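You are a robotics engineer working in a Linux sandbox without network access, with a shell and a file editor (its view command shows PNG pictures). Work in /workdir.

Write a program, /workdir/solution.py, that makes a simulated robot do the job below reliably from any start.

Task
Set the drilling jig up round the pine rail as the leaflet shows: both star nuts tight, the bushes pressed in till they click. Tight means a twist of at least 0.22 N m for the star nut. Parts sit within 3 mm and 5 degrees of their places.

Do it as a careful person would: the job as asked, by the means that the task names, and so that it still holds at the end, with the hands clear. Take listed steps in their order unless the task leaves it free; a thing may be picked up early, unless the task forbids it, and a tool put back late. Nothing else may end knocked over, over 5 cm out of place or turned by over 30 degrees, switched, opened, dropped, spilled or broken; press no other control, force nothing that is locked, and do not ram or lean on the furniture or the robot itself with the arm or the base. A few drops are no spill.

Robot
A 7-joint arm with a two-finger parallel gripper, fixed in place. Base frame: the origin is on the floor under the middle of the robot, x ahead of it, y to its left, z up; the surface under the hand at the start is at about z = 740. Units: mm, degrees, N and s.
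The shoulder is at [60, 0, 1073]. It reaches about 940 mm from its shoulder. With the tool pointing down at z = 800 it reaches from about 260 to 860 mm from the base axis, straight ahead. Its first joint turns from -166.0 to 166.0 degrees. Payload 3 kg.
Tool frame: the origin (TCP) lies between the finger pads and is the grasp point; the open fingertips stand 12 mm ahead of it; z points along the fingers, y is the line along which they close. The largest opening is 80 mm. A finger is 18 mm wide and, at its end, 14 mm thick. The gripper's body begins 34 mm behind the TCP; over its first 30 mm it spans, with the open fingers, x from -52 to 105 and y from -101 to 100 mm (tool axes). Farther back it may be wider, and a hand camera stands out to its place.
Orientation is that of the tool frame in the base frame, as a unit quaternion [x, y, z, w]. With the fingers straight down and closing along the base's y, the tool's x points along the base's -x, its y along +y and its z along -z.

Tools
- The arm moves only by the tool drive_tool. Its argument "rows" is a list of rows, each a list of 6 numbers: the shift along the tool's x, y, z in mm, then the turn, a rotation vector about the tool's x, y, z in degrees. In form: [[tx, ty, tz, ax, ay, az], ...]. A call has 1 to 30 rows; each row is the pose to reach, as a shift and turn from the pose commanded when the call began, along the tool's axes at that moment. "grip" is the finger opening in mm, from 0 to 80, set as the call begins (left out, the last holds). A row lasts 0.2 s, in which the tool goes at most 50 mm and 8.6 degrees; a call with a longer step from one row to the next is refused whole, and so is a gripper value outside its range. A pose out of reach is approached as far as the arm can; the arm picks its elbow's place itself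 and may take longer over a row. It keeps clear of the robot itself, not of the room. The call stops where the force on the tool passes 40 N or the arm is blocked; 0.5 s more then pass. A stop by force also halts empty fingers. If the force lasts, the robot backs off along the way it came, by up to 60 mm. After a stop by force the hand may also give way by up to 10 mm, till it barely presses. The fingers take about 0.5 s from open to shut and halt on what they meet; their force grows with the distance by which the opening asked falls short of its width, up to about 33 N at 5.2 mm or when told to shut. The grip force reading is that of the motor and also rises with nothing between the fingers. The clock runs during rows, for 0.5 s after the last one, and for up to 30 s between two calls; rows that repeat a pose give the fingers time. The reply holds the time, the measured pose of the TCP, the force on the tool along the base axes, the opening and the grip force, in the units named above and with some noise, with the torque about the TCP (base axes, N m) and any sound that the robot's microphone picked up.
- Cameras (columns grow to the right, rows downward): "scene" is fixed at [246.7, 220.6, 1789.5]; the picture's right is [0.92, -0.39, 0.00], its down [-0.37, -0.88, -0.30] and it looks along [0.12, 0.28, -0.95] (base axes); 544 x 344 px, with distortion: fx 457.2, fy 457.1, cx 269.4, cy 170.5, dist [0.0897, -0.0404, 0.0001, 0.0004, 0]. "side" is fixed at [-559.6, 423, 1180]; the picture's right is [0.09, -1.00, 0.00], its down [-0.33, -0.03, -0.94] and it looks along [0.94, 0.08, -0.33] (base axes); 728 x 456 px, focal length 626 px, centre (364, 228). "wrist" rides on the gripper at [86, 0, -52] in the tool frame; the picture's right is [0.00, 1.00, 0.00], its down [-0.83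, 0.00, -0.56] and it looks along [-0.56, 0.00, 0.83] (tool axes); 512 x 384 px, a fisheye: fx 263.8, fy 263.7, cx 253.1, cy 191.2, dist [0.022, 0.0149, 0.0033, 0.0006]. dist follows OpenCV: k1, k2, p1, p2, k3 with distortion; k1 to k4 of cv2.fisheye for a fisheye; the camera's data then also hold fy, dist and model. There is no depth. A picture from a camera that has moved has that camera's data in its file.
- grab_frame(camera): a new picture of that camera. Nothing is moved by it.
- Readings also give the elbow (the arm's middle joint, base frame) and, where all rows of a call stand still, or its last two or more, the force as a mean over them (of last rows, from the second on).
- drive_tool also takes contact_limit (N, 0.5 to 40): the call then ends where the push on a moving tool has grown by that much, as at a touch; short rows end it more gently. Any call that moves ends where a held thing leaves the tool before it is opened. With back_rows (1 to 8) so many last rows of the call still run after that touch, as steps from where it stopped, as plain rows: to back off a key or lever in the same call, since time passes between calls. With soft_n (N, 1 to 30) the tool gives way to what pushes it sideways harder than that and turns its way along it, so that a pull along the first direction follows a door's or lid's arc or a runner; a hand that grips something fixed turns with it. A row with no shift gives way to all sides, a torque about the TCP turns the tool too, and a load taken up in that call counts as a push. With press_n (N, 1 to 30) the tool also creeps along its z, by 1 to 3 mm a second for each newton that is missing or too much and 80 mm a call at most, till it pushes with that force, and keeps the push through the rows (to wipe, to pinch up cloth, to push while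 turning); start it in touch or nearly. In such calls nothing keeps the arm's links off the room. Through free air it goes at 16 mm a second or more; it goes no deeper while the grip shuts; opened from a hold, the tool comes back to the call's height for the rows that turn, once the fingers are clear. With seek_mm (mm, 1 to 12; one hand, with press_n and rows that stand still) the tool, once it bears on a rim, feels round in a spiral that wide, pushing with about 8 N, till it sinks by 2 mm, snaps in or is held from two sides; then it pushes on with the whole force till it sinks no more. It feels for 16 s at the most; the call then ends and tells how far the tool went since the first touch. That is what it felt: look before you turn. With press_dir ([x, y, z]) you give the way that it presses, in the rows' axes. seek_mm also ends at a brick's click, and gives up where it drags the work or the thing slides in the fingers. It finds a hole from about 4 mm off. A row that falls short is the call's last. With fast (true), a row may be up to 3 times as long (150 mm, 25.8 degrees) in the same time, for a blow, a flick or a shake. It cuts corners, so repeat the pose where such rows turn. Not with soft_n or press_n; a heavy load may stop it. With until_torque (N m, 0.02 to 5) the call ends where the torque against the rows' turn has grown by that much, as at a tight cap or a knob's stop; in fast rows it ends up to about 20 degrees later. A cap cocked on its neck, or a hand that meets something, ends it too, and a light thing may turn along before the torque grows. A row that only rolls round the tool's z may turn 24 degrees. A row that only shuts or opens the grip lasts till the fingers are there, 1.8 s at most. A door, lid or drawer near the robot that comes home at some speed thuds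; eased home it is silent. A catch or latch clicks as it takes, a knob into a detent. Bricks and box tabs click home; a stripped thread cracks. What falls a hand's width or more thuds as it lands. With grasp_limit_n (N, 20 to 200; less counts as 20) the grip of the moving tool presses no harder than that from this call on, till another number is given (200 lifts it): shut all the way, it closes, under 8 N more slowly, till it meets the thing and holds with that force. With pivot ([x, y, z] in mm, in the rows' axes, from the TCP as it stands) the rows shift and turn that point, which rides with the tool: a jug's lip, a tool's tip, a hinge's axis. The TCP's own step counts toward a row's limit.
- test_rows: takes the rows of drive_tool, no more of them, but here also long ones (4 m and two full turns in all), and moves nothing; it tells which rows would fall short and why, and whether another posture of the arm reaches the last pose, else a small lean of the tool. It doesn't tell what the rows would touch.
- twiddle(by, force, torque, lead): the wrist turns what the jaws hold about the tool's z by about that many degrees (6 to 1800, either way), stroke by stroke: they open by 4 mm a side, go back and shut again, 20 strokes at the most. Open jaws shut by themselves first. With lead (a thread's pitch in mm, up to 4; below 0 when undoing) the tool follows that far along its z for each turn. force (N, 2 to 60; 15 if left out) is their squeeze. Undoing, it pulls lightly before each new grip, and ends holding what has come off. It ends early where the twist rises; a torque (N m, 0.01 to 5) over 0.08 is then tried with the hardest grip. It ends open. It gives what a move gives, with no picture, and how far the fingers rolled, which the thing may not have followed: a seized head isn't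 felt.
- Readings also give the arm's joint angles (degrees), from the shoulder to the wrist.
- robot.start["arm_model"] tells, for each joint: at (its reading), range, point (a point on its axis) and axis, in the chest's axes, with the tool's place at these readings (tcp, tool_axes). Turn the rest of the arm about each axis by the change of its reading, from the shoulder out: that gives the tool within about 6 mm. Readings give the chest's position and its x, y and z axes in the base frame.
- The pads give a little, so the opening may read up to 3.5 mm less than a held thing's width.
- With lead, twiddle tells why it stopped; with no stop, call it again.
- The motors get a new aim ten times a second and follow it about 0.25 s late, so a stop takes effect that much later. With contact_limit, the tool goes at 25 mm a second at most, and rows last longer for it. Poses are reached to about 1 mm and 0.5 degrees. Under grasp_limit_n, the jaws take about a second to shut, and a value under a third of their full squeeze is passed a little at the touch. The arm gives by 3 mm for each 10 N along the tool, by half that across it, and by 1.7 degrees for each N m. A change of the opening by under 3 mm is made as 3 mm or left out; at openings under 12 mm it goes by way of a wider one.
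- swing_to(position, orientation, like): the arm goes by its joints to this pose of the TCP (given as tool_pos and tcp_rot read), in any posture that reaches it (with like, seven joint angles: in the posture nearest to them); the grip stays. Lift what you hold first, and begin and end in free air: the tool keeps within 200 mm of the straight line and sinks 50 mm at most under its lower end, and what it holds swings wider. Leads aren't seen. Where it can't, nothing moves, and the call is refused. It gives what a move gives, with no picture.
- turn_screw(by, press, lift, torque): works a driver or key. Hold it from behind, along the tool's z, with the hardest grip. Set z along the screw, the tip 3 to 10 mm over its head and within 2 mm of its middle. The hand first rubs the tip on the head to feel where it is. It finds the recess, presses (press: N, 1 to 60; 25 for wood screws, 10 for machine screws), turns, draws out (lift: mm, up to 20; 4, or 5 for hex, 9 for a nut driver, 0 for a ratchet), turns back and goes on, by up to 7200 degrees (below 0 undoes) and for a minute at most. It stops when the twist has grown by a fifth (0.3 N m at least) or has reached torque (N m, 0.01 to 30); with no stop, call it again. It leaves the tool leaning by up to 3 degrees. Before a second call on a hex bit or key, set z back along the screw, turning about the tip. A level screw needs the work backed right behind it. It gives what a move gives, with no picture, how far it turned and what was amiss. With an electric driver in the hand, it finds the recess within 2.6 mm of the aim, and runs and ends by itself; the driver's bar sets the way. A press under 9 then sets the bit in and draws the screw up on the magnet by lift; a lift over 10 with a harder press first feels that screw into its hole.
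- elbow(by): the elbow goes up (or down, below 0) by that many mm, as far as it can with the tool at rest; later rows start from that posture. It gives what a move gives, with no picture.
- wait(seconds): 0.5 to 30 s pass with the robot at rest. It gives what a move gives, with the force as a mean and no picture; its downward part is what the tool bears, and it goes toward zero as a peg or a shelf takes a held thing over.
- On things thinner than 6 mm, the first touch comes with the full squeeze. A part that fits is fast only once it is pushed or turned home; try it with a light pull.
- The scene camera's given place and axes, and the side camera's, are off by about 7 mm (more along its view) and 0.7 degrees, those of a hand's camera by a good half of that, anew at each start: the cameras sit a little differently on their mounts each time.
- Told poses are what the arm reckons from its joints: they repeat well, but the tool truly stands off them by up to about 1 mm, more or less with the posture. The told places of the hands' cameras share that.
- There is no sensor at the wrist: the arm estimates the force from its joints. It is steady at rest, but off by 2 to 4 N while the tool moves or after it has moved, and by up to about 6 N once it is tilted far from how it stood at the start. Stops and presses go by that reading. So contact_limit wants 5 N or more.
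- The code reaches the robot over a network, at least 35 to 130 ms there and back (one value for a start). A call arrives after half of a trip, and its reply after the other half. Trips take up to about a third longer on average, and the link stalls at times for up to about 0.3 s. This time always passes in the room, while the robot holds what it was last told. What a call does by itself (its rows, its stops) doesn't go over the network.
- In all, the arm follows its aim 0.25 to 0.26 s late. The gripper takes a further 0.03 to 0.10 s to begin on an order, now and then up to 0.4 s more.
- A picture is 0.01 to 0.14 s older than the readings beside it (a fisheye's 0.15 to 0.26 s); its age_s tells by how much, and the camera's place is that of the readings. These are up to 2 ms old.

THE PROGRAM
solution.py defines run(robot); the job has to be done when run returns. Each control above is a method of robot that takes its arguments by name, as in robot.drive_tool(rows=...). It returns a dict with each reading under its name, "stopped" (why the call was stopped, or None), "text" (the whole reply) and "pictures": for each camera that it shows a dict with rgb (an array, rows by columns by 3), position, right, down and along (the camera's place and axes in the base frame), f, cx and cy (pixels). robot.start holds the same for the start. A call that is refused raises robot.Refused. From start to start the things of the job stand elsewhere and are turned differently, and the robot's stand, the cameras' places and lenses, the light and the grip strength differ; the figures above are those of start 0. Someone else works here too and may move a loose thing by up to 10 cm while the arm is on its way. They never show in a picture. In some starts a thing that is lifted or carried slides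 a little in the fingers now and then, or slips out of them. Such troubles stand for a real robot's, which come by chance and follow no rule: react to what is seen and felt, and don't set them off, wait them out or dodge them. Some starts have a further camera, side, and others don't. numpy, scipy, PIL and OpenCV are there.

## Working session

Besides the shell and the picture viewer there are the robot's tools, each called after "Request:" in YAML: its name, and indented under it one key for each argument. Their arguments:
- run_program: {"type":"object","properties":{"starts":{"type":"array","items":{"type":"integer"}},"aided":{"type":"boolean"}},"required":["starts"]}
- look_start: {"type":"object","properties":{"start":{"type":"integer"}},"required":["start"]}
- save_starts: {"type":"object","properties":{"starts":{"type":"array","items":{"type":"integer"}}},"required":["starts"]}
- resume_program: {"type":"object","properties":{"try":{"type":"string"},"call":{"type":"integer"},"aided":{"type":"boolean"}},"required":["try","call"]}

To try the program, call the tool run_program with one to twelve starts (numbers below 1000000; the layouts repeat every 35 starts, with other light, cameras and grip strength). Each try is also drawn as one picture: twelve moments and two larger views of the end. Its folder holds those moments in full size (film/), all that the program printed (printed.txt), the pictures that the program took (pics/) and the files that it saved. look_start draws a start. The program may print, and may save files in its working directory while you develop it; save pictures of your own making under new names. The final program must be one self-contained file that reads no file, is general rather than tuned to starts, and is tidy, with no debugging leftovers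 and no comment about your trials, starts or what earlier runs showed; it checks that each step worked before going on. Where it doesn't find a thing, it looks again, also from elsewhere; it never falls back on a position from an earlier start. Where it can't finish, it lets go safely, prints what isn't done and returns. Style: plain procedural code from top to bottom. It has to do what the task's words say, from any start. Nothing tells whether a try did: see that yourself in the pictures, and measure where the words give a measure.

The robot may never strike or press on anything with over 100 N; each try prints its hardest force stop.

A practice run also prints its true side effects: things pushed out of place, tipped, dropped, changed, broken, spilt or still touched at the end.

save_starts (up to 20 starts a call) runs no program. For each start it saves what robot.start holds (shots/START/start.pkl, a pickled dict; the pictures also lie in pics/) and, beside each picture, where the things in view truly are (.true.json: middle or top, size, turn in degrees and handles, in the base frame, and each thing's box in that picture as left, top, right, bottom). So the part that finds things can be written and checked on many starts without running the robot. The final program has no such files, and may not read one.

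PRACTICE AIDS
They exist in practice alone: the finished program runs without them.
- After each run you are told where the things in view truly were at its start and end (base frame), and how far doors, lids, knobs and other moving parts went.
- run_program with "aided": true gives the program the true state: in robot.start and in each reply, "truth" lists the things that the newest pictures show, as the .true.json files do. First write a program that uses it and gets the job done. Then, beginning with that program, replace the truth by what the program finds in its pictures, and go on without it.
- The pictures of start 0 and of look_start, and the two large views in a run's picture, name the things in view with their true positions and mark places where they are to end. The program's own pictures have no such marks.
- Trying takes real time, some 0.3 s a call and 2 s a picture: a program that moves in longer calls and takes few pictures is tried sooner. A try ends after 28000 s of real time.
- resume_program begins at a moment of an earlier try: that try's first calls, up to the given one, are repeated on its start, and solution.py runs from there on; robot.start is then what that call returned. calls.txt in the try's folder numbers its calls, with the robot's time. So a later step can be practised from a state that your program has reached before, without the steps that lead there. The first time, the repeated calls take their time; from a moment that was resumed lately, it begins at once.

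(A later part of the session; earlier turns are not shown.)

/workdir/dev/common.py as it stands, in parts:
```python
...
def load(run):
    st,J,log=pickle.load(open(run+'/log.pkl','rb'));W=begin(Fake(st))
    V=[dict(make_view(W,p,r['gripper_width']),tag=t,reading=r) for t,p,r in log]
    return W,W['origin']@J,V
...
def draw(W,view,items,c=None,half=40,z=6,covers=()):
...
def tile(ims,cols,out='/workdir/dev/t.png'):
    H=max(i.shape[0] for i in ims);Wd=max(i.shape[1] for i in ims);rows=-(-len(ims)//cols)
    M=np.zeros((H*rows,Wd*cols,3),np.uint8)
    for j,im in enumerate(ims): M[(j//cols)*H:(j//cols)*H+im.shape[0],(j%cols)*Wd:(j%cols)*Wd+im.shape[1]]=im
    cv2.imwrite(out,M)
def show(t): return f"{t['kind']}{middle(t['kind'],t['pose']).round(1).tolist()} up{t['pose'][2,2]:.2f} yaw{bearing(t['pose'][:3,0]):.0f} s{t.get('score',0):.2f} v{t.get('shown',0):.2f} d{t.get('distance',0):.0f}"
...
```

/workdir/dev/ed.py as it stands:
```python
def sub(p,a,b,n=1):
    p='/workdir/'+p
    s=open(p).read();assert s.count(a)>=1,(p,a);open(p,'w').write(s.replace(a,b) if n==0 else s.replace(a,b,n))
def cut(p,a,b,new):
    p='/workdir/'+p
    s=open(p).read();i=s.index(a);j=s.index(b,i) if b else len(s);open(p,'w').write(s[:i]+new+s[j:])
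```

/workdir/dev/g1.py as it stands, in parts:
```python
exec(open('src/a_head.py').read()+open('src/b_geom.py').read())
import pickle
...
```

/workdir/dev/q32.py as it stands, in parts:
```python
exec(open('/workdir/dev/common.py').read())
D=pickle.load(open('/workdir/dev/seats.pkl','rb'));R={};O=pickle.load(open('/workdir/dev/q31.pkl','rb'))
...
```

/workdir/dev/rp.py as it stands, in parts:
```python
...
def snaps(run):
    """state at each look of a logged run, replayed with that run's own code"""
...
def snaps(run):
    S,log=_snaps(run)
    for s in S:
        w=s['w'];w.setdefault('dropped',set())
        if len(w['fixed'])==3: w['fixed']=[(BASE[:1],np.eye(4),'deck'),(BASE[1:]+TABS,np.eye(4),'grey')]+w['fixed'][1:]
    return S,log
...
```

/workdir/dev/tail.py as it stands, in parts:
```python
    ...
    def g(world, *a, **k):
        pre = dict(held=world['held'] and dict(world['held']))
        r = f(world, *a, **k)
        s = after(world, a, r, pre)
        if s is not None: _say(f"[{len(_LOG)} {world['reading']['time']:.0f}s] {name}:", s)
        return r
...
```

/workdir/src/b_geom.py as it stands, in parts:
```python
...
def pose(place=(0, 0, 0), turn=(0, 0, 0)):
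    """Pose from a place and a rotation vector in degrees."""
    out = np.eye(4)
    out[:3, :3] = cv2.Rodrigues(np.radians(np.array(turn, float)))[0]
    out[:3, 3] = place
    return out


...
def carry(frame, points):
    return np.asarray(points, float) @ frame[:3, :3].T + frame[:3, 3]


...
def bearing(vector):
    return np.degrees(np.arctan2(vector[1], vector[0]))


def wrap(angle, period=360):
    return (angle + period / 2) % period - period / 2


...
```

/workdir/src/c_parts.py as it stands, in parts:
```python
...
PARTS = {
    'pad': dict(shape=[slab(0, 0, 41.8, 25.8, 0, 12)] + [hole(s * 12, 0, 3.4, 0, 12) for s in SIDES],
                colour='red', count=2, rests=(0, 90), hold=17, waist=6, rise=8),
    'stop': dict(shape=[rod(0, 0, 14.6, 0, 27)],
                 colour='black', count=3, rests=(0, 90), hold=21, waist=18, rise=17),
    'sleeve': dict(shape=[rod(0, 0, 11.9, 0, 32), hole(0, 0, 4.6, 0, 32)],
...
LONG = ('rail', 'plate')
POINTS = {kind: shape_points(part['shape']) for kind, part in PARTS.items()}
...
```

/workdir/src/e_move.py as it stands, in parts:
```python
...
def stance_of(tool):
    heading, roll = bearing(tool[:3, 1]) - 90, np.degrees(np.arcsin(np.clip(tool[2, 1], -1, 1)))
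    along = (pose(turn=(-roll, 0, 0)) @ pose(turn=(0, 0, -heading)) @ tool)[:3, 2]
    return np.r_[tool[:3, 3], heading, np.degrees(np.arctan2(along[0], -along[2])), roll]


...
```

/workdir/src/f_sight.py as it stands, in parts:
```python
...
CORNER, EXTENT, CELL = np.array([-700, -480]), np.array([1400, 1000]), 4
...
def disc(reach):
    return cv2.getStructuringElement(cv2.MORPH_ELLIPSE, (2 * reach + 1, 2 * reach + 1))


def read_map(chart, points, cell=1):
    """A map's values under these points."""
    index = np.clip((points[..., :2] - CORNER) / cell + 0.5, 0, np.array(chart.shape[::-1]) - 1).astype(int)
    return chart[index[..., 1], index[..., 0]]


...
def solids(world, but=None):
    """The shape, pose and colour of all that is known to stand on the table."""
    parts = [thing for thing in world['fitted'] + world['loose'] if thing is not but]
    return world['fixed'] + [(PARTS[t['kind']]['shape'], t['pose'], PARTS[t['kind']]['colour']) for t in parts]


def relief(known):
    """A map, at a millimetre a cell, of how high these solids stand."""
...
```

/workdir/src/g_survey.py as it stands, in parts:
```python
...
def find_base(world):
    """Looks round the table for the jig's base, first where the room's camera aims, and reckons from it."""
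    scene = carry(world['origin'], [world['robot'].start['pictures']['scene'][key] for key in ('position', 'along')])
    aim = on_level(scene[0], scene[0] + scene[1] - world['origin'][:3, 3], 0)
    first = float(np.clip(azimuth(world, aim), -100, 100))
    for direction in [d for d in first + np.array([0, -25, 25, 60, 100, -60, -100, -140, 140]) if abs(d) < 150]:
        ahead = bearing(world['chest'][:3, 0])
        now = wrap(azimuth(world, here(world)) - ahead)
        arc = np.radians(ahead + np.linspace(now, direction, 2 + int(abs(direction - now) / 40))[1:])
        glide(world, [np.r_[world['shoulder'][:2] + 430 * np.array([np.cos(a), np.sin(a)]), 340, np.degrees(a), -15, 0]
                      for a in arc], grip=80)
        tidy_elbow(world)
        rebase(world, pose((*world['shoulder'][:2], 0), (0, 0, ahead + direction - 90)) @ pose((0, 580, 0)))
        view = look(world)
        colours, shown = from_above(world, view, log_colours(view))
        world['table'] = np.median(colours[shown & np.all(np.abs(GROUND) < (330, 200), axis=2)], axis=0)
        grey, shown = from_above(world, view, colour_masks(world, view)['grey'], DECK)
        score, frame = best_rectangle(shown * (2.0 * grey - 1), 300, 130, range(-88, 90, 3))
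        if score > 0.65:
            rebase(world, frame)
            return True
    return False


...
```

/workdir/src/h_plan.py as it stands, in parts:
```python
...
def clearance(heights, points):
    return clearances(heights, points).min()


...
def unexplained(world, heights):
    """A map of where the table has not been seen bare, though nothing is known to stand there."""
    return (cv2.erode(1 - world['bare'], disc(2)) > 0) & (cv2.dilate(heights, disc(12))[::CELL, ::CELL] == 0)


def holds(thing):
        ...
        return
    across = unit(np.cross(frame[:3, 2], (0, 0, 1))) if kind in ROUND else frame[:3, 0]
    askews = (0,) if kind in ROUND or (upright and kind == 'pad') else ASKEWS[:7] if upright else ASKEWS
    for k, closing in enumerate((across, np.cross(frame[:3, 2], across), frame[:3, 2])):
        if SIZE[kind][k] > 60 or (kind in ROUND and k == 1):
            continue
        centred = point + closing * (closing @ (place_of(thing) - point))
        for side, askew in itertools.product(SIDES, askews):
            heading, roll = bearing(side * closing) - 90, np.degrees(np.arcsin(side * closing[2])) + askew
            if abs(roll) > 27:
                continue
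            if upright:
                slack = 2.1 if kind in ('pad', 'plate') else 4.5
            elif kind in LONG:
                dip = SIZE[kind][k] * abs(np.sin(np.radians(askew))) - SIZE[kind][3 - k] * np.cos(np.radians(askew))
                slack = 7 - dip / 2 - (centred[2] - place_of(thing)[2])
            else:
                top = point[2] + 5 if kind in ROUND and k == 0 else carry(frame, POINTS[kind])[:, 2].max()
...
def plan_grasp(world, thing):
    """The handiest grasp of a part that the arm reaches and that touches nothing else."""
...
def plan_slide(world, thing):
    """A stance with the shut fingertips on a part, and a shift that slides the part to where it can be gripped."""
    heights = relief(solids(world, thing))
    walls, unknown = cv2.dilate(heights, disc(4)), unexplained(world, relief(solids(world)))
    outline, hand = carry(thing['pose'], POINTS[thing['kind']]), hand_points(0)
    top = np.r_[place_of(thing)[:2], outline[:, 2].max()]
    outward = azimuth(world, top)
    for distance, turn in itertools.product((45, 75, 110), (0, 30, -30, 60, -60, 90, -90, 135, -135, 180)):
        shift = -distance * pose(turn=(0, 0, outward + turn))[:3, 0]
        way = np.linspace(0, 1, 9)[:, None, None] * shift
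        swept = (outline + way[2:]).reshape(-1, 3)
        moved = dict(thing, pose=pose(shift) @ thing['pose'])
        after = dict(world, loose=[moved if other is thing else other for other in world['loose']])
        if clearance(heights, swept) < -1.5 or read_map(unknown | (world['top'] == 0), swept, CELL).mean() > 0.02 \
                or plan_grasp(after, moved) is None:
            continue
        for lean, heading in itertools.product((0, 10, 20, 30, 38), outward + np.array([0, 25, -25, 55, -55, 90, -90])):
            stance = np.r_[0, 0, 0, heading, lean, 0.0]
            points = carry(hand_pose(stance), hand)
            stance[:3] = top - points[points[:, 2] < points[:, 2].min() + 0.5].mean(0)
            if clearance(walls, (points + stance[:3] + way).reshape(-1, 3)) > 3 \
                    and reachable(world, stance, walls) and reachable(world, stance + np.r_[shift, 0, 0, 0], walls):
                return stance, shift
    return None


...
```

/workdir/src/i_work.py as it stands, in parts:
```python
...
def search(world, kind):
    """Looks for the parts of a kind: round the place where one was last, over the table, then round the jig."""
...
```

```bash
cd /workdir && cat > dev/q35.py <<'E'
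import pickle,sys,numpy as np
for r,a,b in (('034_start40',406,446),('034_start44',454,480)):
    st,log=pickle.load(open(f'runs/{r}/replay.pkl','rb'));print(r)
    for i in range(a,b):
        n,k,x=log[i-1]
        if 'tool_pos' in x and n!='grab_frame': print(i,round(x['tool_pos'][2],1),round(x['ft_force'][2]),x.get('heard') or '',end=' | ')
    print()
for r in ('034_start41','034_start42'):
    st,log=pickle.load(open(f'runs/{r}/replay.pkl','rb'));print(r)
    for j,(n,k,x) in enumerate(log):
        if 'snap' in str(x.get('heard')) or 'click' in str(x.get('heard')):
            for n,k,x in log[j-10:j+1]: print(round(x['tool_pos'][2],1),round(x['ft_force'][2]),x.get('heard') or '',end=' | ')
            print()
E
python3 dev/q35.py; for r in 40 41 42 44; do echo $r; grep "plate" runs/034_start$r/trace.txt | grep -v take_stock | sed -e 's/\.[0-9]\([],]\)/\1/g' -e 's/, /,/g' | cut -c1-120; done
```

```text
034_start40
406 831.7 -1  | 408 826.5 1  | 409 818.2 0  | 410 810.4 1  | 411 810.4 0  | 412 870.3 0  | 413 872.6 0  | 415 843.0 1  | 416 824.1 1  | 417 824.1 5  | 418 824.1 10  | 419 824.1 14  | 420 824.1 18  | 421 824.1 21  | 422 824.1 23  | 423 824.1 25  | 424 824.1 28  | 425 824.1 30  | 426 824.1 32  | 427 824.1 33  | 428 824.1 35  | 429 824.0 4  | 430 862.8 -2  | 431 843.5 -2  | 432 824.1 2  | 433 824.1 6  | 434 824.1 11  | 435 824.1 15  | 436 824.1 20  | 437 824.1 21  | 438 824.1 23  | 439 824.1 26  | 440 824.1 28  | 441 824.1 30  | 442 824.1 32  | 443 824.1 34  | 444 824.0 4  | 445 862.7 -1  | 
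034_start44
454 832.8 2  | 455 833.0 1  | 457 827.3 1  | 458 812.4 2  | 459 812.4 1  | 460 871.8 0  | 461 873.8 0  | 463 844.0 1  | 464 824.1 0  | 465 824.1 5  | 466 824.1 9  | 467 824.1 14  | 468 824.1 18  | 469 824.1 20  | 470 824.1 22  | 471 824.1 25  | 472 824.1 27  | 473 824.1 29  | 474 824.1 31  | 475 824.1 34  | 476 824.1 36  | 477 824.2 2  | 478 824.3 1  | 479 843.3 0  | 
034_start41
873.6 0  | 40
[235 443s] pick_up: plate[-0,123,19] up1.00 yaw-180 s1.02 -> [-1,123,27,-179,0,0] direct=True m7 cost 4
[237] inject plate at [8,-30,104,-184,0,-0]
[245 458s] seated: plate False NONE
[251 472s] search: plate[19,-31,51] up0.97 yaw177 s1.00
[258 486s] pick_up: plate[19,-31,51] up0.97 yaw177 s1.00 -> [49,-34,54,-3,0,14] direct=False m7 cost 114
[269 506s] pick_up: plate[251,-225,10] up1.00 yaw-169 s0.70 -> [251,-225,14,10,0,0] direct=True m7 cost 4
[271] inject plate at [-21,4,101,-201,-0,-0]
[279 524s] seated: plate False NONE
[285 539s] search: plate[-21,4,53] up1.00 yaw159 s1.01
[292 556s] pick_up: plate[-21,4,53] up1.00 yaw159 s1.01 -> [-21,4,61,-201,0,0] direct=True m7 cost 5
[294] inject plate at [-52,-38,110,-192,0,-0]
[302 578s] search: plate[-56,-85,17] up0.98 yaw162 s1.00
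[309 596s] pick_up: plate[-56,-85,17] up0.98 yaw162 s1.00 -> [-56,-87,26,-199,0,-10] direct=True m7 cost 3
[317 609s] seated: plate True [0,0,0] tilt 0.2
41
[280 502s] pick_up: plate[0,123,19] up1.00 yaw-180 s1.04 -> [0,123,27,-179,0,0] direct=True m7 cost 3
[282] inject plate at [-16,-13,109,-200,0,0]
[290 517s] seated: plate False NONE
[296 532s] search: plate[-15,-15,53] up1.00 yaw149 s1.02
[303 549s] pick_up: plate[-15,-15,53] up1.00 yaw149 s1.02 -> [-14,-14,61,-210,0,0] direct=True m7 cost 2
[305] inject plate at [-33,-10,104,-197,-0,0]
[313 563s] seated: plate False NONE
[319 578s] search: plate[-30,-13,53] up1.00 yaw151 s1.03
[326 595s] pick_up: plate[-30,-13,53] up1.00 yaw151 s1.03 -> [-29,-13,61,-208,0,0] direct=True m7 cost 2
[328] inject plate at [-54,-7,109,-168,-0,0]
[336 619s] search: plate[-85,-90,33] up0.97 yaw-143 s1.02
[343 633s] pick_up: plate[-85,-90,33] up0.97 yaw-143 s1.02 -> [-86,-92,41,38,0,5] direct=True m7 cost 25
[351 650s] seated: plate True [0,0,0] tilt 0.2
42
[232 465s] pick_up: plate[-0,123,19] up1.00 yaw180 s0.98 -> [0,123,27,-180,0,0] direct=True m7 cost 2
[234] inject plate at [-25,-7,109,-175,-0,-0]
[242 479s] seated: plate False NONE
[248 494s] search: plate[-22,-20,53] up1.00 yaw-168 s1.01
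[256 512s] pick_up: plate[-22,-20,53] up1.00 yaw-168 s1.01 -> [-22,-20,61,-168,0,0] direct=True m7 cost 4
[258] inject plate at [-50,16,101,-181,0,-0]
[266 535s] search: plate[-46,77,21] up1.00 yaw-178 s1.00
[273 554s] pick_up: plate[-46,77,21] up1.00 yaw-178 s1.00 -> [-16,78,30,-178,0,2] direct=False m2 cost 187
[278 566s] search: plate[-383,-229,5] up1.00 yaw178 s1.01
[285 579s] pick_up: plate[-383,-229,5] up1.00 yaw178 s1.01 -> [-383,-230,13,-182,0,0] direct=True m7 cost 9
[287] inject plate at [-36,44,104,-185,-0,-0]
[295 605s] search: plate[-36,47,49] up0.99 yaw177 s0.97
[302 624s] pick_up: plate[-36,47,49] up0.99 yaw177 s0.97 -> [-36,49,57,-183,0,8] direct=True m7 cost 19
[310 635s] seated: plate True [-0,0,0] tilt 0.1
44
[270 528s] pick_up: plate[-0,123,19] up1.00 yaw-180 s1.02 -> [0,122,27,-180,0,0] direct=True m7 cost 3
[272] inject plate at [33,-46,117,-182,0,0]
[280 552s] search: plate[35,-45,44] up0.98 yaw-179 s1.01
[287 571s] pick_up: plate[35,-45,44] up0.98 yaw-179 s1.01 -> [7,-46,59,-180,0,-4] direct=False m7 cost 117
[299 592s] pick_up: plate[-312,-35,5] up1.00 yaw150 s0.70 -> [-312,-35,14,-209,0,-0] direct=True m7 cost 13
[301] inject plate at [-35,73,115,-178,0,-0]
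[309 618s] search: plate[-37,121,19] up1.00 yaw164 s1.01
[316 637s] pick_up: plate[-37,121,19] up1.00 yaw164 s1.01 -> [-37,121,27,-195,0,0] direct=True m7 cost 3
[318] inject plate at [-41,-14,111,-183,-0,0]
[326 652s] seated: plate False NONE
[332 668s] search: plate[-64,-25,51] up0.69 yaw-171 s0.99
[340 688s] pick_up: plate[-64,-25,51] up0.69 yaw-171 s0.99 -> [-64,-25,50,-160,0,-26] direct=False m7 cost 266
[352 711s] pick_up: plate[-320,-20,15] up1.00 yaw149 s0.70 -> [-319,-20,13,-211,0,0] direct=True m7 cost 7
[365 743s] seated: plate True [0,0,0] tilt 0.0Traceback (most recent call last):
  File "/workdir/dev/q35.py", line 12, in <module>
    for n,k,x in log[j-10:j+1]: print(round(x['tool_pos'][2],1),round(x['ft_force'][2]),x.get('heard') or '',end=' | ')
                                            ~^^^^^^^^^^^^
KeyError: 'tool_pos'
```

View /workdir/runs/034_start40/film.png

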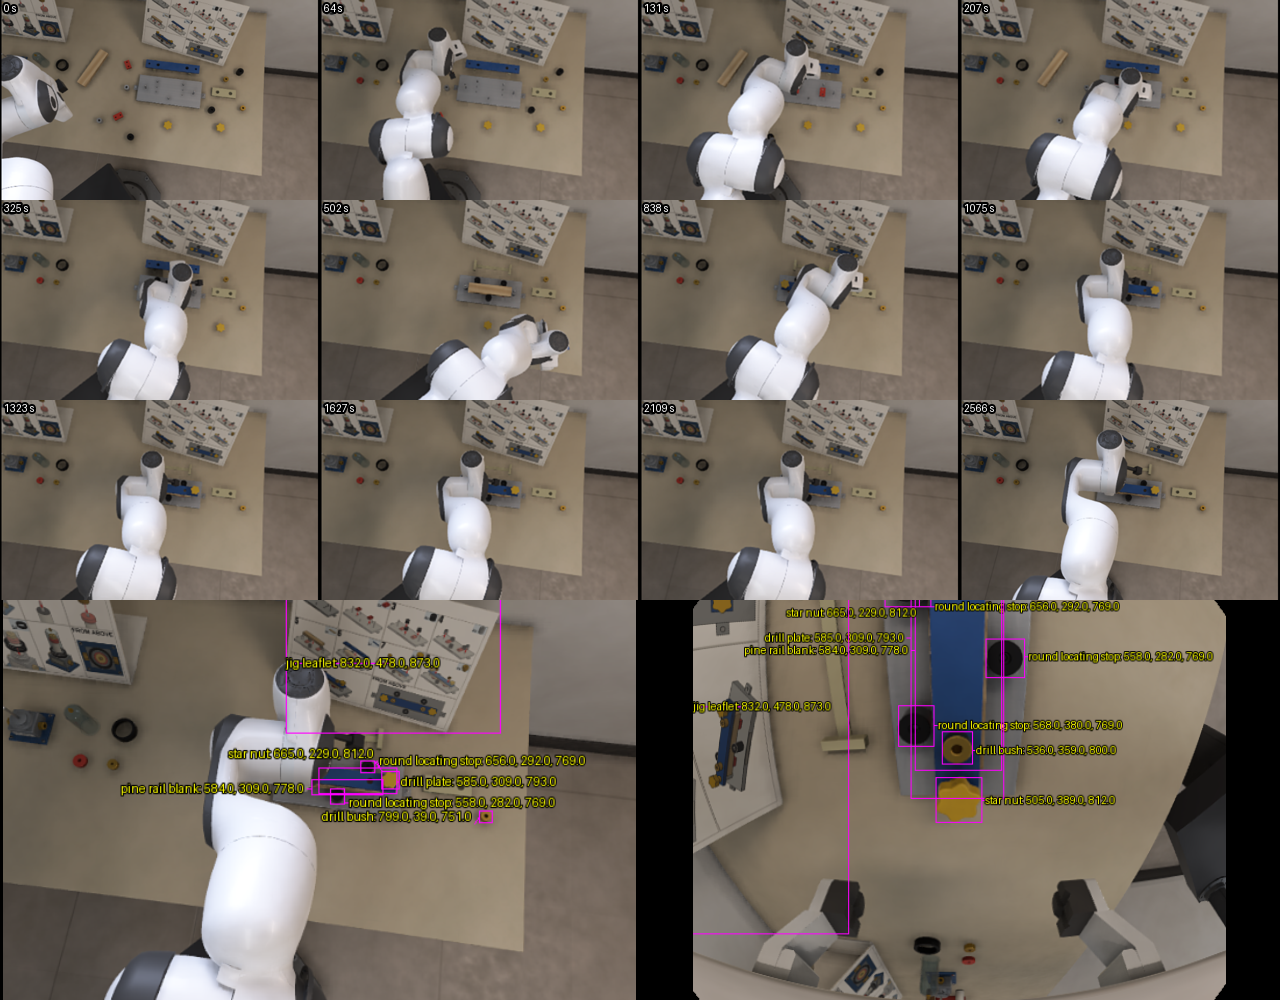

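```bash
cd /workdir && cat > dev/q36.py <<'E'
import pickle,sys,numpy as np,cv2
exec(open('/workdir/dev/common.py').read())
ims=[]
for r,calls in (('034_start40',(235,258,269,292,309)),('034_start44',(270,287,299,316,352)),('034_start41',(280,303,326,343))):
    st,log=pickle.load(open(f'runs/{r}/replay.pkl','rb'))
    for c in calls:
        j=max(i for i in range(c) if log[i][0]=='grab_frame')
        im=log[j][2]['pictures']['wrist']['rgb'][:,106:406,::-1].copy();cv2.putText(im,f'{r[-2:]} {j+1}',(5,20),0,.6,(0,0,255),2);ims.append(im)
tile(ims,5)
E
python3 dev/q36.py
```

```text
(no output)
```

View /workdir/dev/t.png

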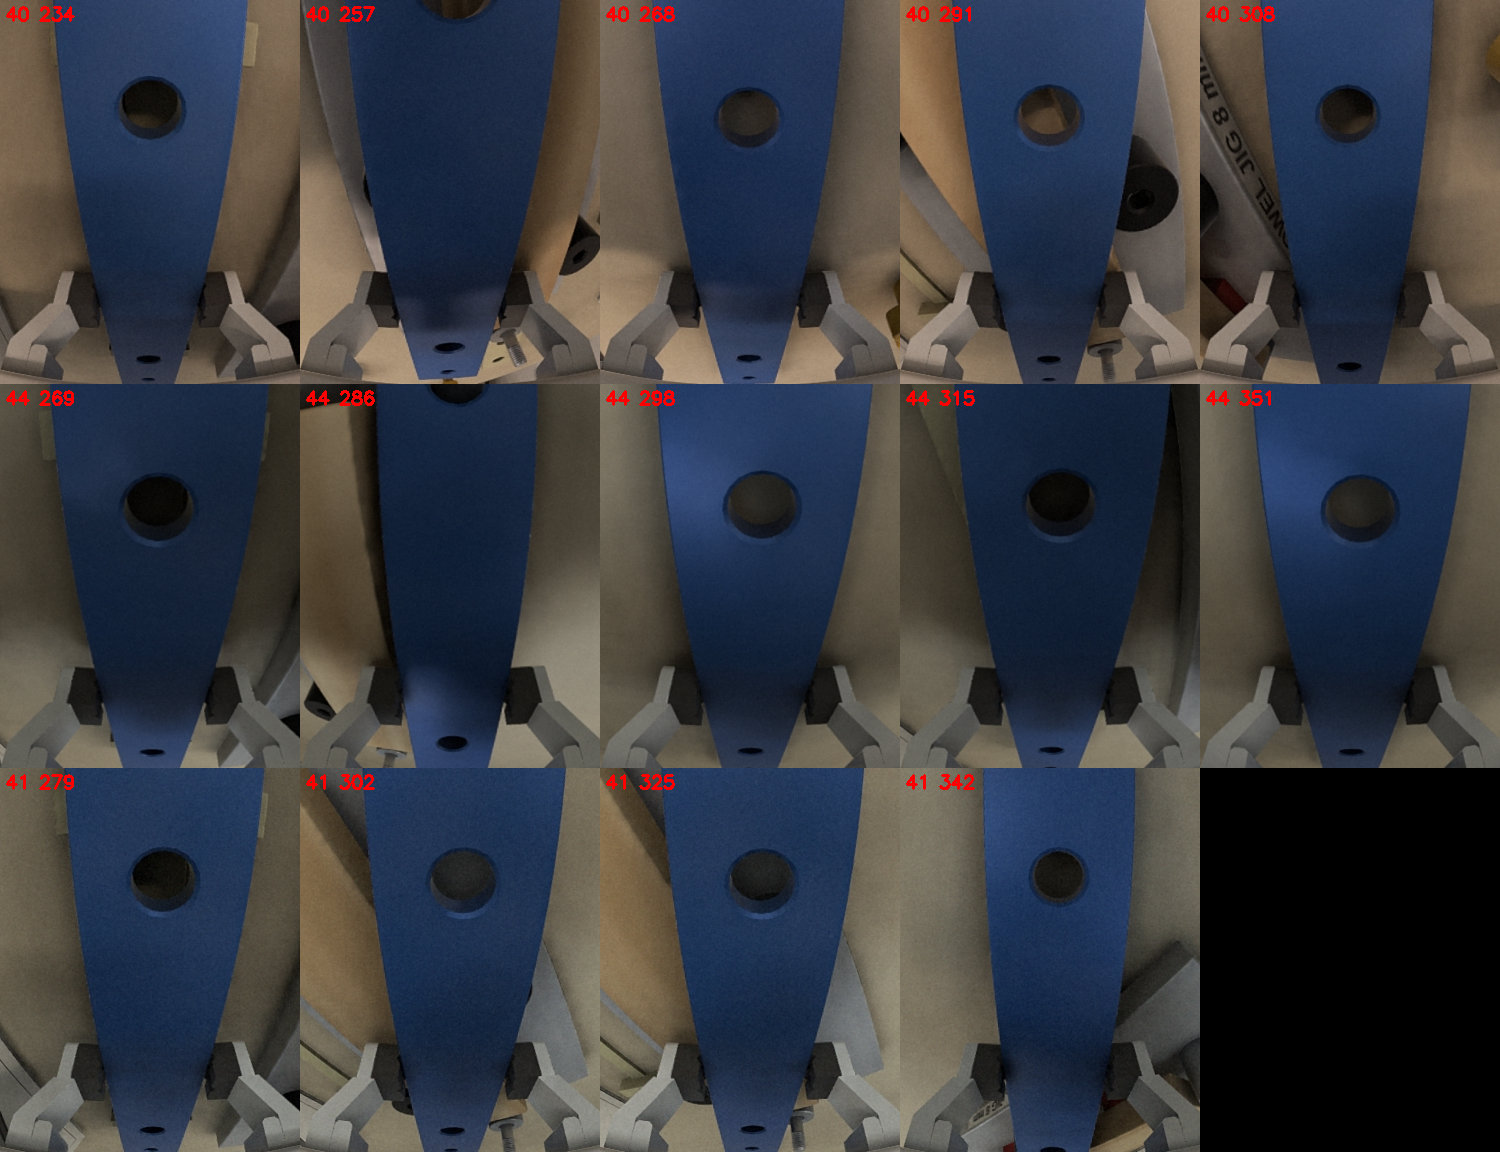

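```bash
cd /workdir && ls runs/034_start40 runs/034_start40/film | head -40; cat shots/5/pics/000_scene.true.json | python3 -c "
import json,sys
for t in json.load(sys.stdin)['things']:
    if 'plate' in t['name']: print(t)"; cat > dev/q36.py <<'E'
import pickle,sys,numpy as np,cv2
exec(open('/workdir/dev/common.py').read())
ims=[]
for r,calls in (('034_start40',(235,269,292,309)),('034_start44',(270,299,316,352))):
    st,log=pickle.load(open(f'runs/{r}/replay.pkl','rb'))
    for c in calls:
        J=[i for i in range(c) if log[i][0]=='grab_frame']
        im=log[J[-1]][2]['pictures']['wrist']['rgb'][65:165,210:310,::-1].astype(float);im=(255*np.clip(im/np.percentile(im,99)/1.1,0,1)**.6).astype(np.uint8)
        im=cv2.resize(im,None,fx=3.8,fy=3.8,interpolation=cv2.INTER_CUBIC);cv2.putText(im,f'{r[-2:]} {c}',(5,20),0,.6,(0,0,255),2);ims.append(im)
tile(ims,4)
E
python3 dev/q36.py
```

```text
runs/034_start40:
calls.txt
film
film.png
pics
printed.txt
replay.pkl
solution.py
trace.txt

runs/034_start40/film:
00_0s.png
01_64s.png
02_131s.png
03_207s.png
04_325s.png
05_502s.png
06_838s.png
07_1075s.png
08_1323s.png
09_1627s.png
10_2109s.png
11_2566s.png
{'name': 'drill plate', 'centre': [672.0, 396.0, 759.0], 'size': [260.0, 40.0, 10.0], 'yaw': -45.0, 'tilt': 0, 'foot_top_z': [754.0, 764.0], 'box': [278, 113, 373, 166]}
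```

View /workdir/dev/t.png

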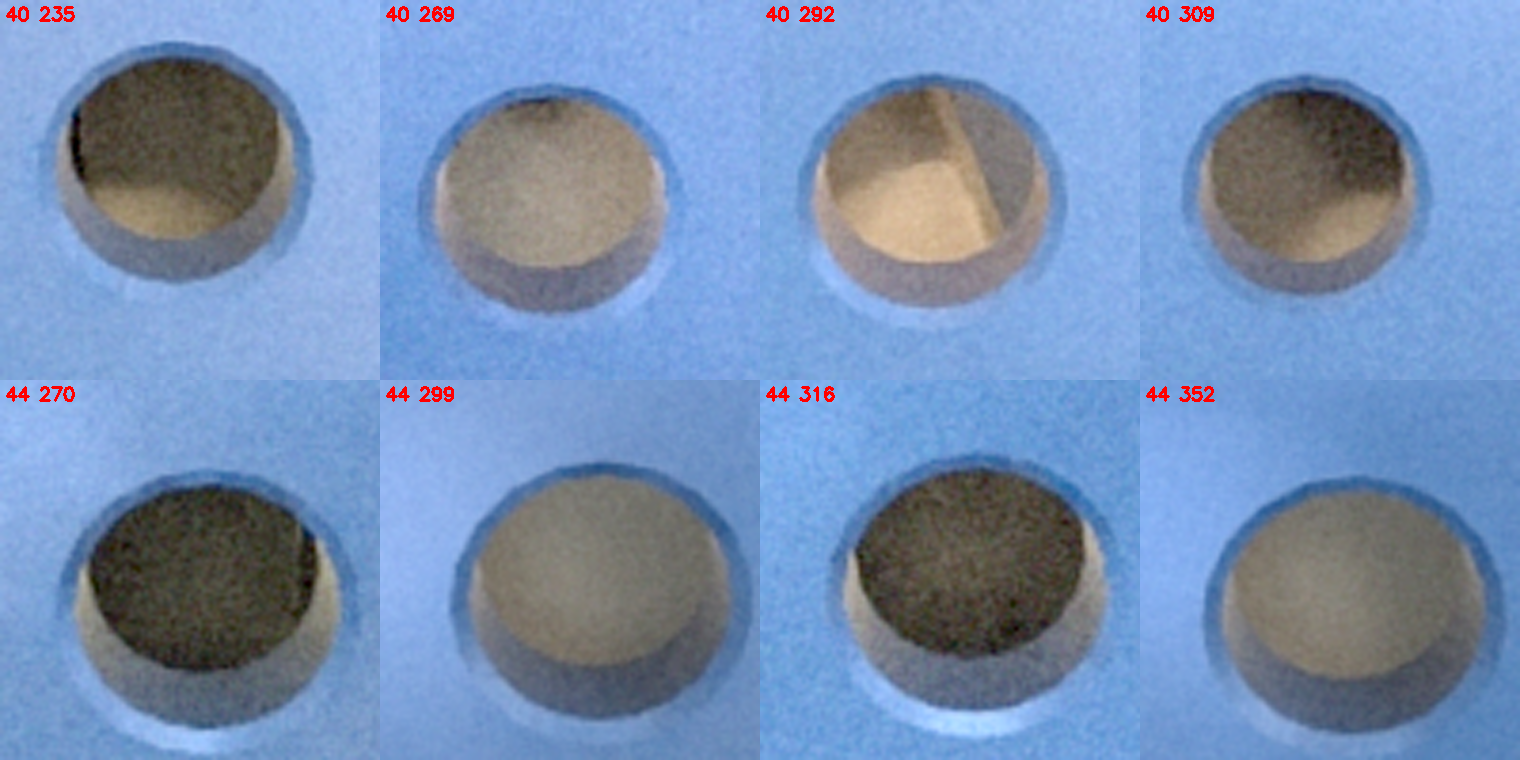

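```bash
cd /workdir && cat > solution.py <<'E'
def run(robot):
    r = robot.wait(seconds=0.5)
    for c in ('wrist', 'scene'):
        r = robot.grab_frame(camera=c)
        for t in r['truth'] if isinstance(r['truth'], list) else r['truth'].get('things', []):
            if 'plate' in t['name'] or 'rail' in t['name']: print(c, t)
E
sed -n 316,319p runs/034_start40/calls.txt | cut -c1-100
```

```text
316 608.8 s drive_tool
317 608.8 s grab_frame
318 613.0 s drive_tool
319 613.1 s grab_frame
```

Request:
resume_program:
  try: "034_start40"
  call: 317
  aided: true

```text
start 40: the program ran to its end; ended at 610 s after 3 calls; force stops 0; side effects: none; picture: runs/035_start40/film.png
truly, at the start (base frame, mm): rest pad middle [508.0, 542.0, 746.0], turned 163.0 degrees; rest pad middle [322.0, 360.0, 746.0], turned 80.0 degrees; round locating stop middle [681.0, 119.0, 753.0], turned -174.0 degrees; round locating stop middle [909.0, 179.0, 753.0], turned 94.0 degrees; round locating stop middle [312.0, 245.0, 753.0], turned -151.0 degrees; pine rail blank middle [364.0, 629.0, 750.0], turned -158.0 degrees; spacer sleeve middle [244.0, 391.0, 756.0], turned 95.0 degrees; spacer sleeve middle [434.0, 443.0, 756.0], turned -113.0 degrees; drill plate middle [672.0, 396.0, 759.0], turned -45.0 degrees; drill bush middle [832.0, 191.0, 751.0], turned -126.0 degrees; drill bush middle [799.0, 39.0, 751.0], turned 98.0 degrees; star nut middle [478.0, 184.0, 754.0], turned -138.0 degrees; star nut middle [659.0, 33.0, 754.0], turned 178.0 degrees; thumb nut middle [185.0, 673.0, 747.0], turned -45.0 degrees; lock ring middle [254.0, 732.0, 748.0], turned -45.0 degrees; baffle disc middle [129.0, 730.0, 745.0], turned -45.0 degrees
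truly, at the end (base frame, mm): rest pad middle [541.0, 353.0, 762.0], turned 135.0 degrees; rest pad middle [628.0, 265.0, 762.0], turned -45.0 degrees; round locating stop middle [568.0, 380.0, 769.0], turned -173.0 degrees; round locating stop middle [558.0, 282.0, 769.0], turned 106.0 degrees; round locating stop middle [656.0, 292.0, 769.0], turned 178.0 degrees; pine rail blank middle [584.0, 309.0, 778.0], turned -44.0 degrees; spacer sleeve middle [665.0, 229.0, 772.0], turned 36.0 degrees; spacer sleeve middle [505.0, 389.0, 772.0], turned -145.0 degrees; drill plate middle [585.0, 309.0, 793.0], turned 135.0 degrees; drill bush middle [832.0, 191.0, 751.0], turned -126.0 degrees; drill bush middle [799.0, 39.0, 751.0], turned 98.0 degrees; star nut middle [478.0, 184.0, 754.0], turned -138.0 degrees; star nut middle [659.0, 33.0, 754.0], turned 178.0 degrees; jig leaflet middle [832.0, 478.0, 873.0], turned -56.0 degrees
wrist {'name': 'pine rail blank', 'centre': [584.0, 309.0, 778.0], 'size': [200.0, 45.0, 20.0], 'yaw': -44.0, 'tilt': 0, 'foot_top_z': [768.0, 788.0]}
wrist {'name': 'drill plate', 'centre': [585.0, 309.0, 793.0], 'size': [260.0, 40.0, 10.0], 'yaw': 135.0, 'tilt': 180, 'foot_top_z': [788.0, 798.0]}
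scene {'name': 'pine rail blank', 'centre': [584.0, 309.0, 778.0], 'size': [200.0, 45.0, 20.0], 'yaw': -44.0, 'tilt': 0, 'foot_top_z': [768.0, 788.0]}
scene {'name': 'drill plate', 'centre': [585.0, 309.0, 793.0], 'size': [260.0, 40.0, 10.0], 'yaw': 135.0, 'tilt': 180, 'foot_top_z': [788.0, 798.0]}
```

```bash
cd /workdir && cat > dev/q37.py <<'E'
import glob,re,numpy as np,collections
seen=set();N=0
for d in sorted(glob.glob('runs/0[1-9]*')):
    try: L=open(d+'/trace.txt').read().split('\n')
    except: continue
    kind=None;known=[];N+=1
    for i,l in enumerate(L):
        m=re.search(r'pick_up: (\w+)\[(.*?)\].*->',l)
        if m: kind=m[1];frm=eval(m[2])
        if 'left the tool' in l:
            m=re.search(r'SHORT of \[(.*?)\] at \[(.*?)\]',L[i+1])
            at=np.round(eval(m[2])[:3]).astype(int).tolist() if m else None
            key=(d.split('_')[1],kind,tuple(np.round(np.array(frm[:2])/30)))
            if key in seen: continue
            seen.add(key)
            s=next((x for x in L[i:i+8] if 'search:' in x or 'seated: %s True'%kind in x),'')
            F=[(np.round(eval(a)).astype(int).tolist(),u) for a,u in re.findall(r'\w+\[(.*?)\] up(\S+)',s)]
            f=min(F,key=lambda q:np.hypot(q[0][0]-at[0],q[0][1]-at[1])) if F and at else None
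            over=at and abs(at[0])<165 and abs(at[1])<80
            print(d[5:],kind,at,'OVER' if over else '',f,f and int(np.hypot(f[0][0]-at[0],f[0][1]-at[1])))
print(N)
E
python3 dev/q37.py
```

```text
019_start4 pad None  None None
019_start4 bush [360, 21, 51]  ([397, 8, 12], '-1.00') 39
021_start21 sleeve None  None None
021_start21 sleeve [-140, 18, 120] OVER ([-198, 22, 16], '1.00') 58
021_start3 stop [-249, 142, 100]  ([-304, 144, 14], '1.00') 55
021_start3 stop [261, -52, 101]  ([309, -57, 14], '1.00') 48
021_start3 sleeve [-183, 160, 120]  ([-206, 161, 12], '0.00') 23
021_start3 sleeve None  None None
022_start11 stop None  None None
024_start13 nut None  None None
024_start13 nut None  None None
024_start17 stop None  None None
024_start3 nut None  None None
025_start22 pad [-62, 0, 80] OVER ([-90, 0, 29], '0.00') 28
025_start22 pad [-47, 0, 99] OVER ([-12, -4, 22], '1.00') 35
025_start25 pad None  None None
026_start22 pad [-219, 64, 95]  ([-220, 64, 6], '1.00') 1
026_start22 sleeve None  None None
026_start22 bush [226, -66, 120]  ([293, -72, 12], '-1.00') 67
027_start28 nut [159, 108, 120]  ([189, 194, 14], '-1.00') 91
029_start36 pad [56, -2, 100] OVER ([25, -16, 22], '1.00') 34
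029_start36 stop None  None None
029_start57 pad [-62, 0, 75] OVER None None
029_start64 stop [261, -60, 56]  ([256, -57, 14], '1.00') 5
029_start64 stop None  None None
029_start67 pad [-168, 90, 100]  ([-178, 102, 6], '1.00') 15
029_start67 pad [-76, 12, 101] OVER ([-84, 20, 22], '1.00') 11
029_start68 pad [-62, 0, 50] OVER None None
033_start39 pad [-63, 1, 49] OVER ([-85, 1, 22], '1.00') 22
033_start49 stop [-111, 133, 100]  ([-127, 212, 14], '1.00') 80
033_start49 sleeve [-207, -20, 82]  None None
033_start61 sleeve [-24, -88, 190]  ([-71, -146, 12], '0.00') 74
033_start61 bush [284, -72, 150]  ([193, -62, 12], '0.00') 91
033_start61 bush [-98, 21, 150] OVER ([194, -64, 12], '0.00') 304
033_start61 bush [296, -72, 48]  ([221, -59, 12], '0.00') 76
033_start61 bush [182, -150, 120]  ([221, -220, 12], '-1.00') 80
034_start42 plate [-360, -241, 90]  ([-384, -230, 5], '1.00') 26
034_start44 pad [62, 1, 50] OVER ([47, -10, 26], '0.93') 18
034_start45 sleeve [-106, -12, 120] OVER None None
034_start46 pad [-208, 142, 101]  ([-259, 196, 6], '1.00') 74
68
```

```bash
cd /workdir && python3 - <<'E'
exec(open('dev/ed.py').read())
sub('src/h_plan.py',"""            heading, roll = bearing(side * closing) - 90, np.degrees(np.arcsin(side * closing[2])) + askew
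""","""            heading, roll = bearing(side * closing) - 90, side * elevation(closing) + askew
""")
sub('src/e_move.py',"np.degrees(np.arcsin(np.clip(tool[2, 1], -1, 1)))","elevation(tool[:3, 1])")
sub('src/b_geom.py','''def wrap(''','''def elevation(vector):
    return np.degrees(np.arctan2(vector[2], np.hypot(vector[0], vector[1])))


def wrap(''')
cut('src/h_plan.py','''    for distance, turn in itertools.product((45, 75, 110)''','''                or plan_grasp(after''','''    ways = list(itertools.product((45, 75, 110), outward + np.array([180, 210, 150, 240, 120, 270, 90, 315, 45, 0])))
    if thing['kind'] in LONG:
        ways += itertools.product((130, 170, 210), wrap(bearing(thing['pose'][:3, 0]), 180) + np.array([180, 0]))
    sunk = min(0.0, clearance(heights, outline))
    for distance, direction in ways:
        shift = distance * pose(turn=(0, 0, direction))[:3, 0]
        way = np.linspace(0, 1, 9)[:, None, None] * shift
        swept = (outline + way[2:]).reshape(-1, 3)
        moved = dict(thing, pose=pose(shift) @ thing['pose'])
        after = dict(world, loose=[moved if other is thing else other for other in world['loose']])
        if clearance(heights, swept) < sunk - 1.5 or read_map(unknown | (world['top'] == 0), swept, CELL).mean() > 0.02 \\
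''')
E
cat > dev/q38.py <<'E'
exec(open('/workdir/dev/rp.py').read())
S,log=snaps('/workdir/runs/034_start46');ims=[]
for s,n in zip(S,S[1:]):
    if s['i']>240:
        w=n['w'];T=[t for t in w['loose'] if t['kind']=='plate']
        if T:
            th=T[0];t=time.time();p=plan_slide(w,th);H=relief(solids(w,th));print(s['i'],show(th),round(elevation(th['pose'][:3,1])),clearance(H,carry(th['pose'],POINTS['plate'])).round(1),p and (p[0].round(),p[1].round()),round(time.time()-t,1))
            ims.append(draw(s['w'],s['view'],[(PARTS['plate']['shape'],th['pose'])],None,0,1))
tile(ims[:6],3)
E
python3 dev/q38.py
```

```text
244 plate[-3.0, 85.0, 14.1] up0.90 yaw-180 s0.95 v0.57 d243 -26 -5.3 None 1.1
246 plate[-2.9, 85.3, 14.1] up0.90 yaw-180 s0.98 v1.00 d234 -26 0.1 None 0.1
```

View /workdir/dev/t.png

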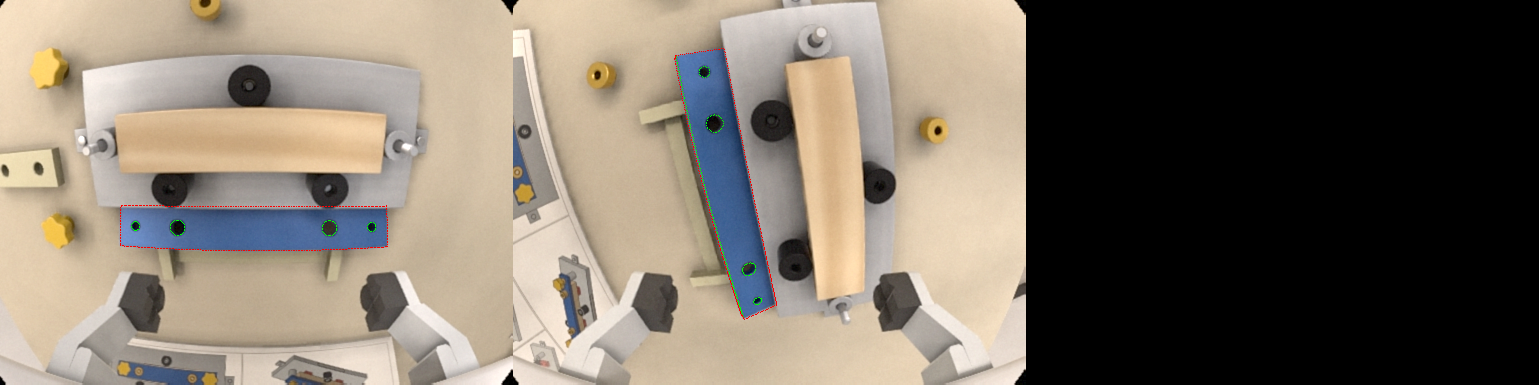

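```bash
cd /workdir && cat > dev/q39.py <<'E'
exec(open('/workdir/dev/rp.py').read())
S,log=snaps('/workdir/runs/034_start46')
world=[s for s in S if s['i']==248][0]['w'];thing=[t for t in world['loose'] if t['kind']=='plate'][0]
heights = relief(solids(world, thing));walls, unknown = cv2.dilate(heights, disc(4)), unexplained(world, relief(solids(world)))
for sh in (1,0.85):
  outline=carry(thing['pose'],POINTS['plate']*(1,sh,1))
  for d,a in itertools.product((130,170,210),(0,180)):
    shift=d*pose(turn=(0,0,a+wrap(bearing(thing['pose'][:3,0]),180)))[:3,0];way = np.linspace(0, 1, 9)[:, None, None] * shift;swept = (outline + way[2:]).reshape(-1, 3)
    moved = dict(thing, pose=pose(shift) @ thing['pose']);after = dict(world, loose=[moved if other is thing else other for other in world['loose']]);g=plan_grasp(after,moved)
    print(sh,d,a,clearance(heights,swept).round(1),read_map(unknown | (world['top'] == 0), swept, CELL).mean().round(3),g and (g['stance'].round(),round(g['cost'])))
print([show(t) for t in world['loose']])
E
python3 dev/q39.py
```

```text
1 130 0 -25.9 0.0 (array([187.,  86.,  24.,   0., -10.,  14.]), 392)
1 130 180 -7.3 0.0 (array([-193.,   84.,   22., -180.,    0.,  -14.]), 294)
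1 170 0 -25.9 0.0 (array([167.,  85.,  19.,   0.,   0.,   8.]), 285)
1 170 180 -7.3 0.0 (array([-173.,   84.,   19., -180.,    0.,   -8.]), 285)
1 210 0 -25.9 0.0 (array([177.,  86.,  19.,   0.,   0.,   8.]), 293)
1 210 180 -7.3 0.0 (array([-213.,   84.,   19., -180.,    0.,   -8.]), 284)
0.85 130 0 -26.5 0.0 (array([187.,  86.,  24.,   0., -10.,  14.]), 392)
0.85 130 180 -7.9 0.0 (array([-193.,   84.,   22., -180.,    0.,  -14.]), 294)
0.85 170 0 -26.6 0.0 (array([167.,  85.,  19.,   0.,   0.,   8.]), 285)
0.85 170 180 -7.9 0.0 (array([-173.,   84.,   19., -180.,    0.,   -8.]), 285)
0.85 210 0 -26.4 0.0 (array([177.,  86.,  19.,   0.,   0.,   8.]), 293)
0.85 210 180 -6.8 0.0 (array([-213.,   84.,   19., -180.,    0.,   -8.]), 284)
['nut[209.5, 92.6, 14.0] up1.00 yaw27 s0.99 v1.00 d325', 'nut[185.4, -72.4, 14.0] up1.00 yaw1 s0.97 v1.00 d155', 'plate[-2.9, 85.3, 14.1] up0.90 yaw-180 s0.98 v1.00 d234', 'bush[35.0, -107.9, 11.5] up1.00 yaw0 s0.98 v1.00 d266', 'bush[134.4, 177.6, 11.5] up1.00 yaw0 s0.98 v1.00 d265']
```

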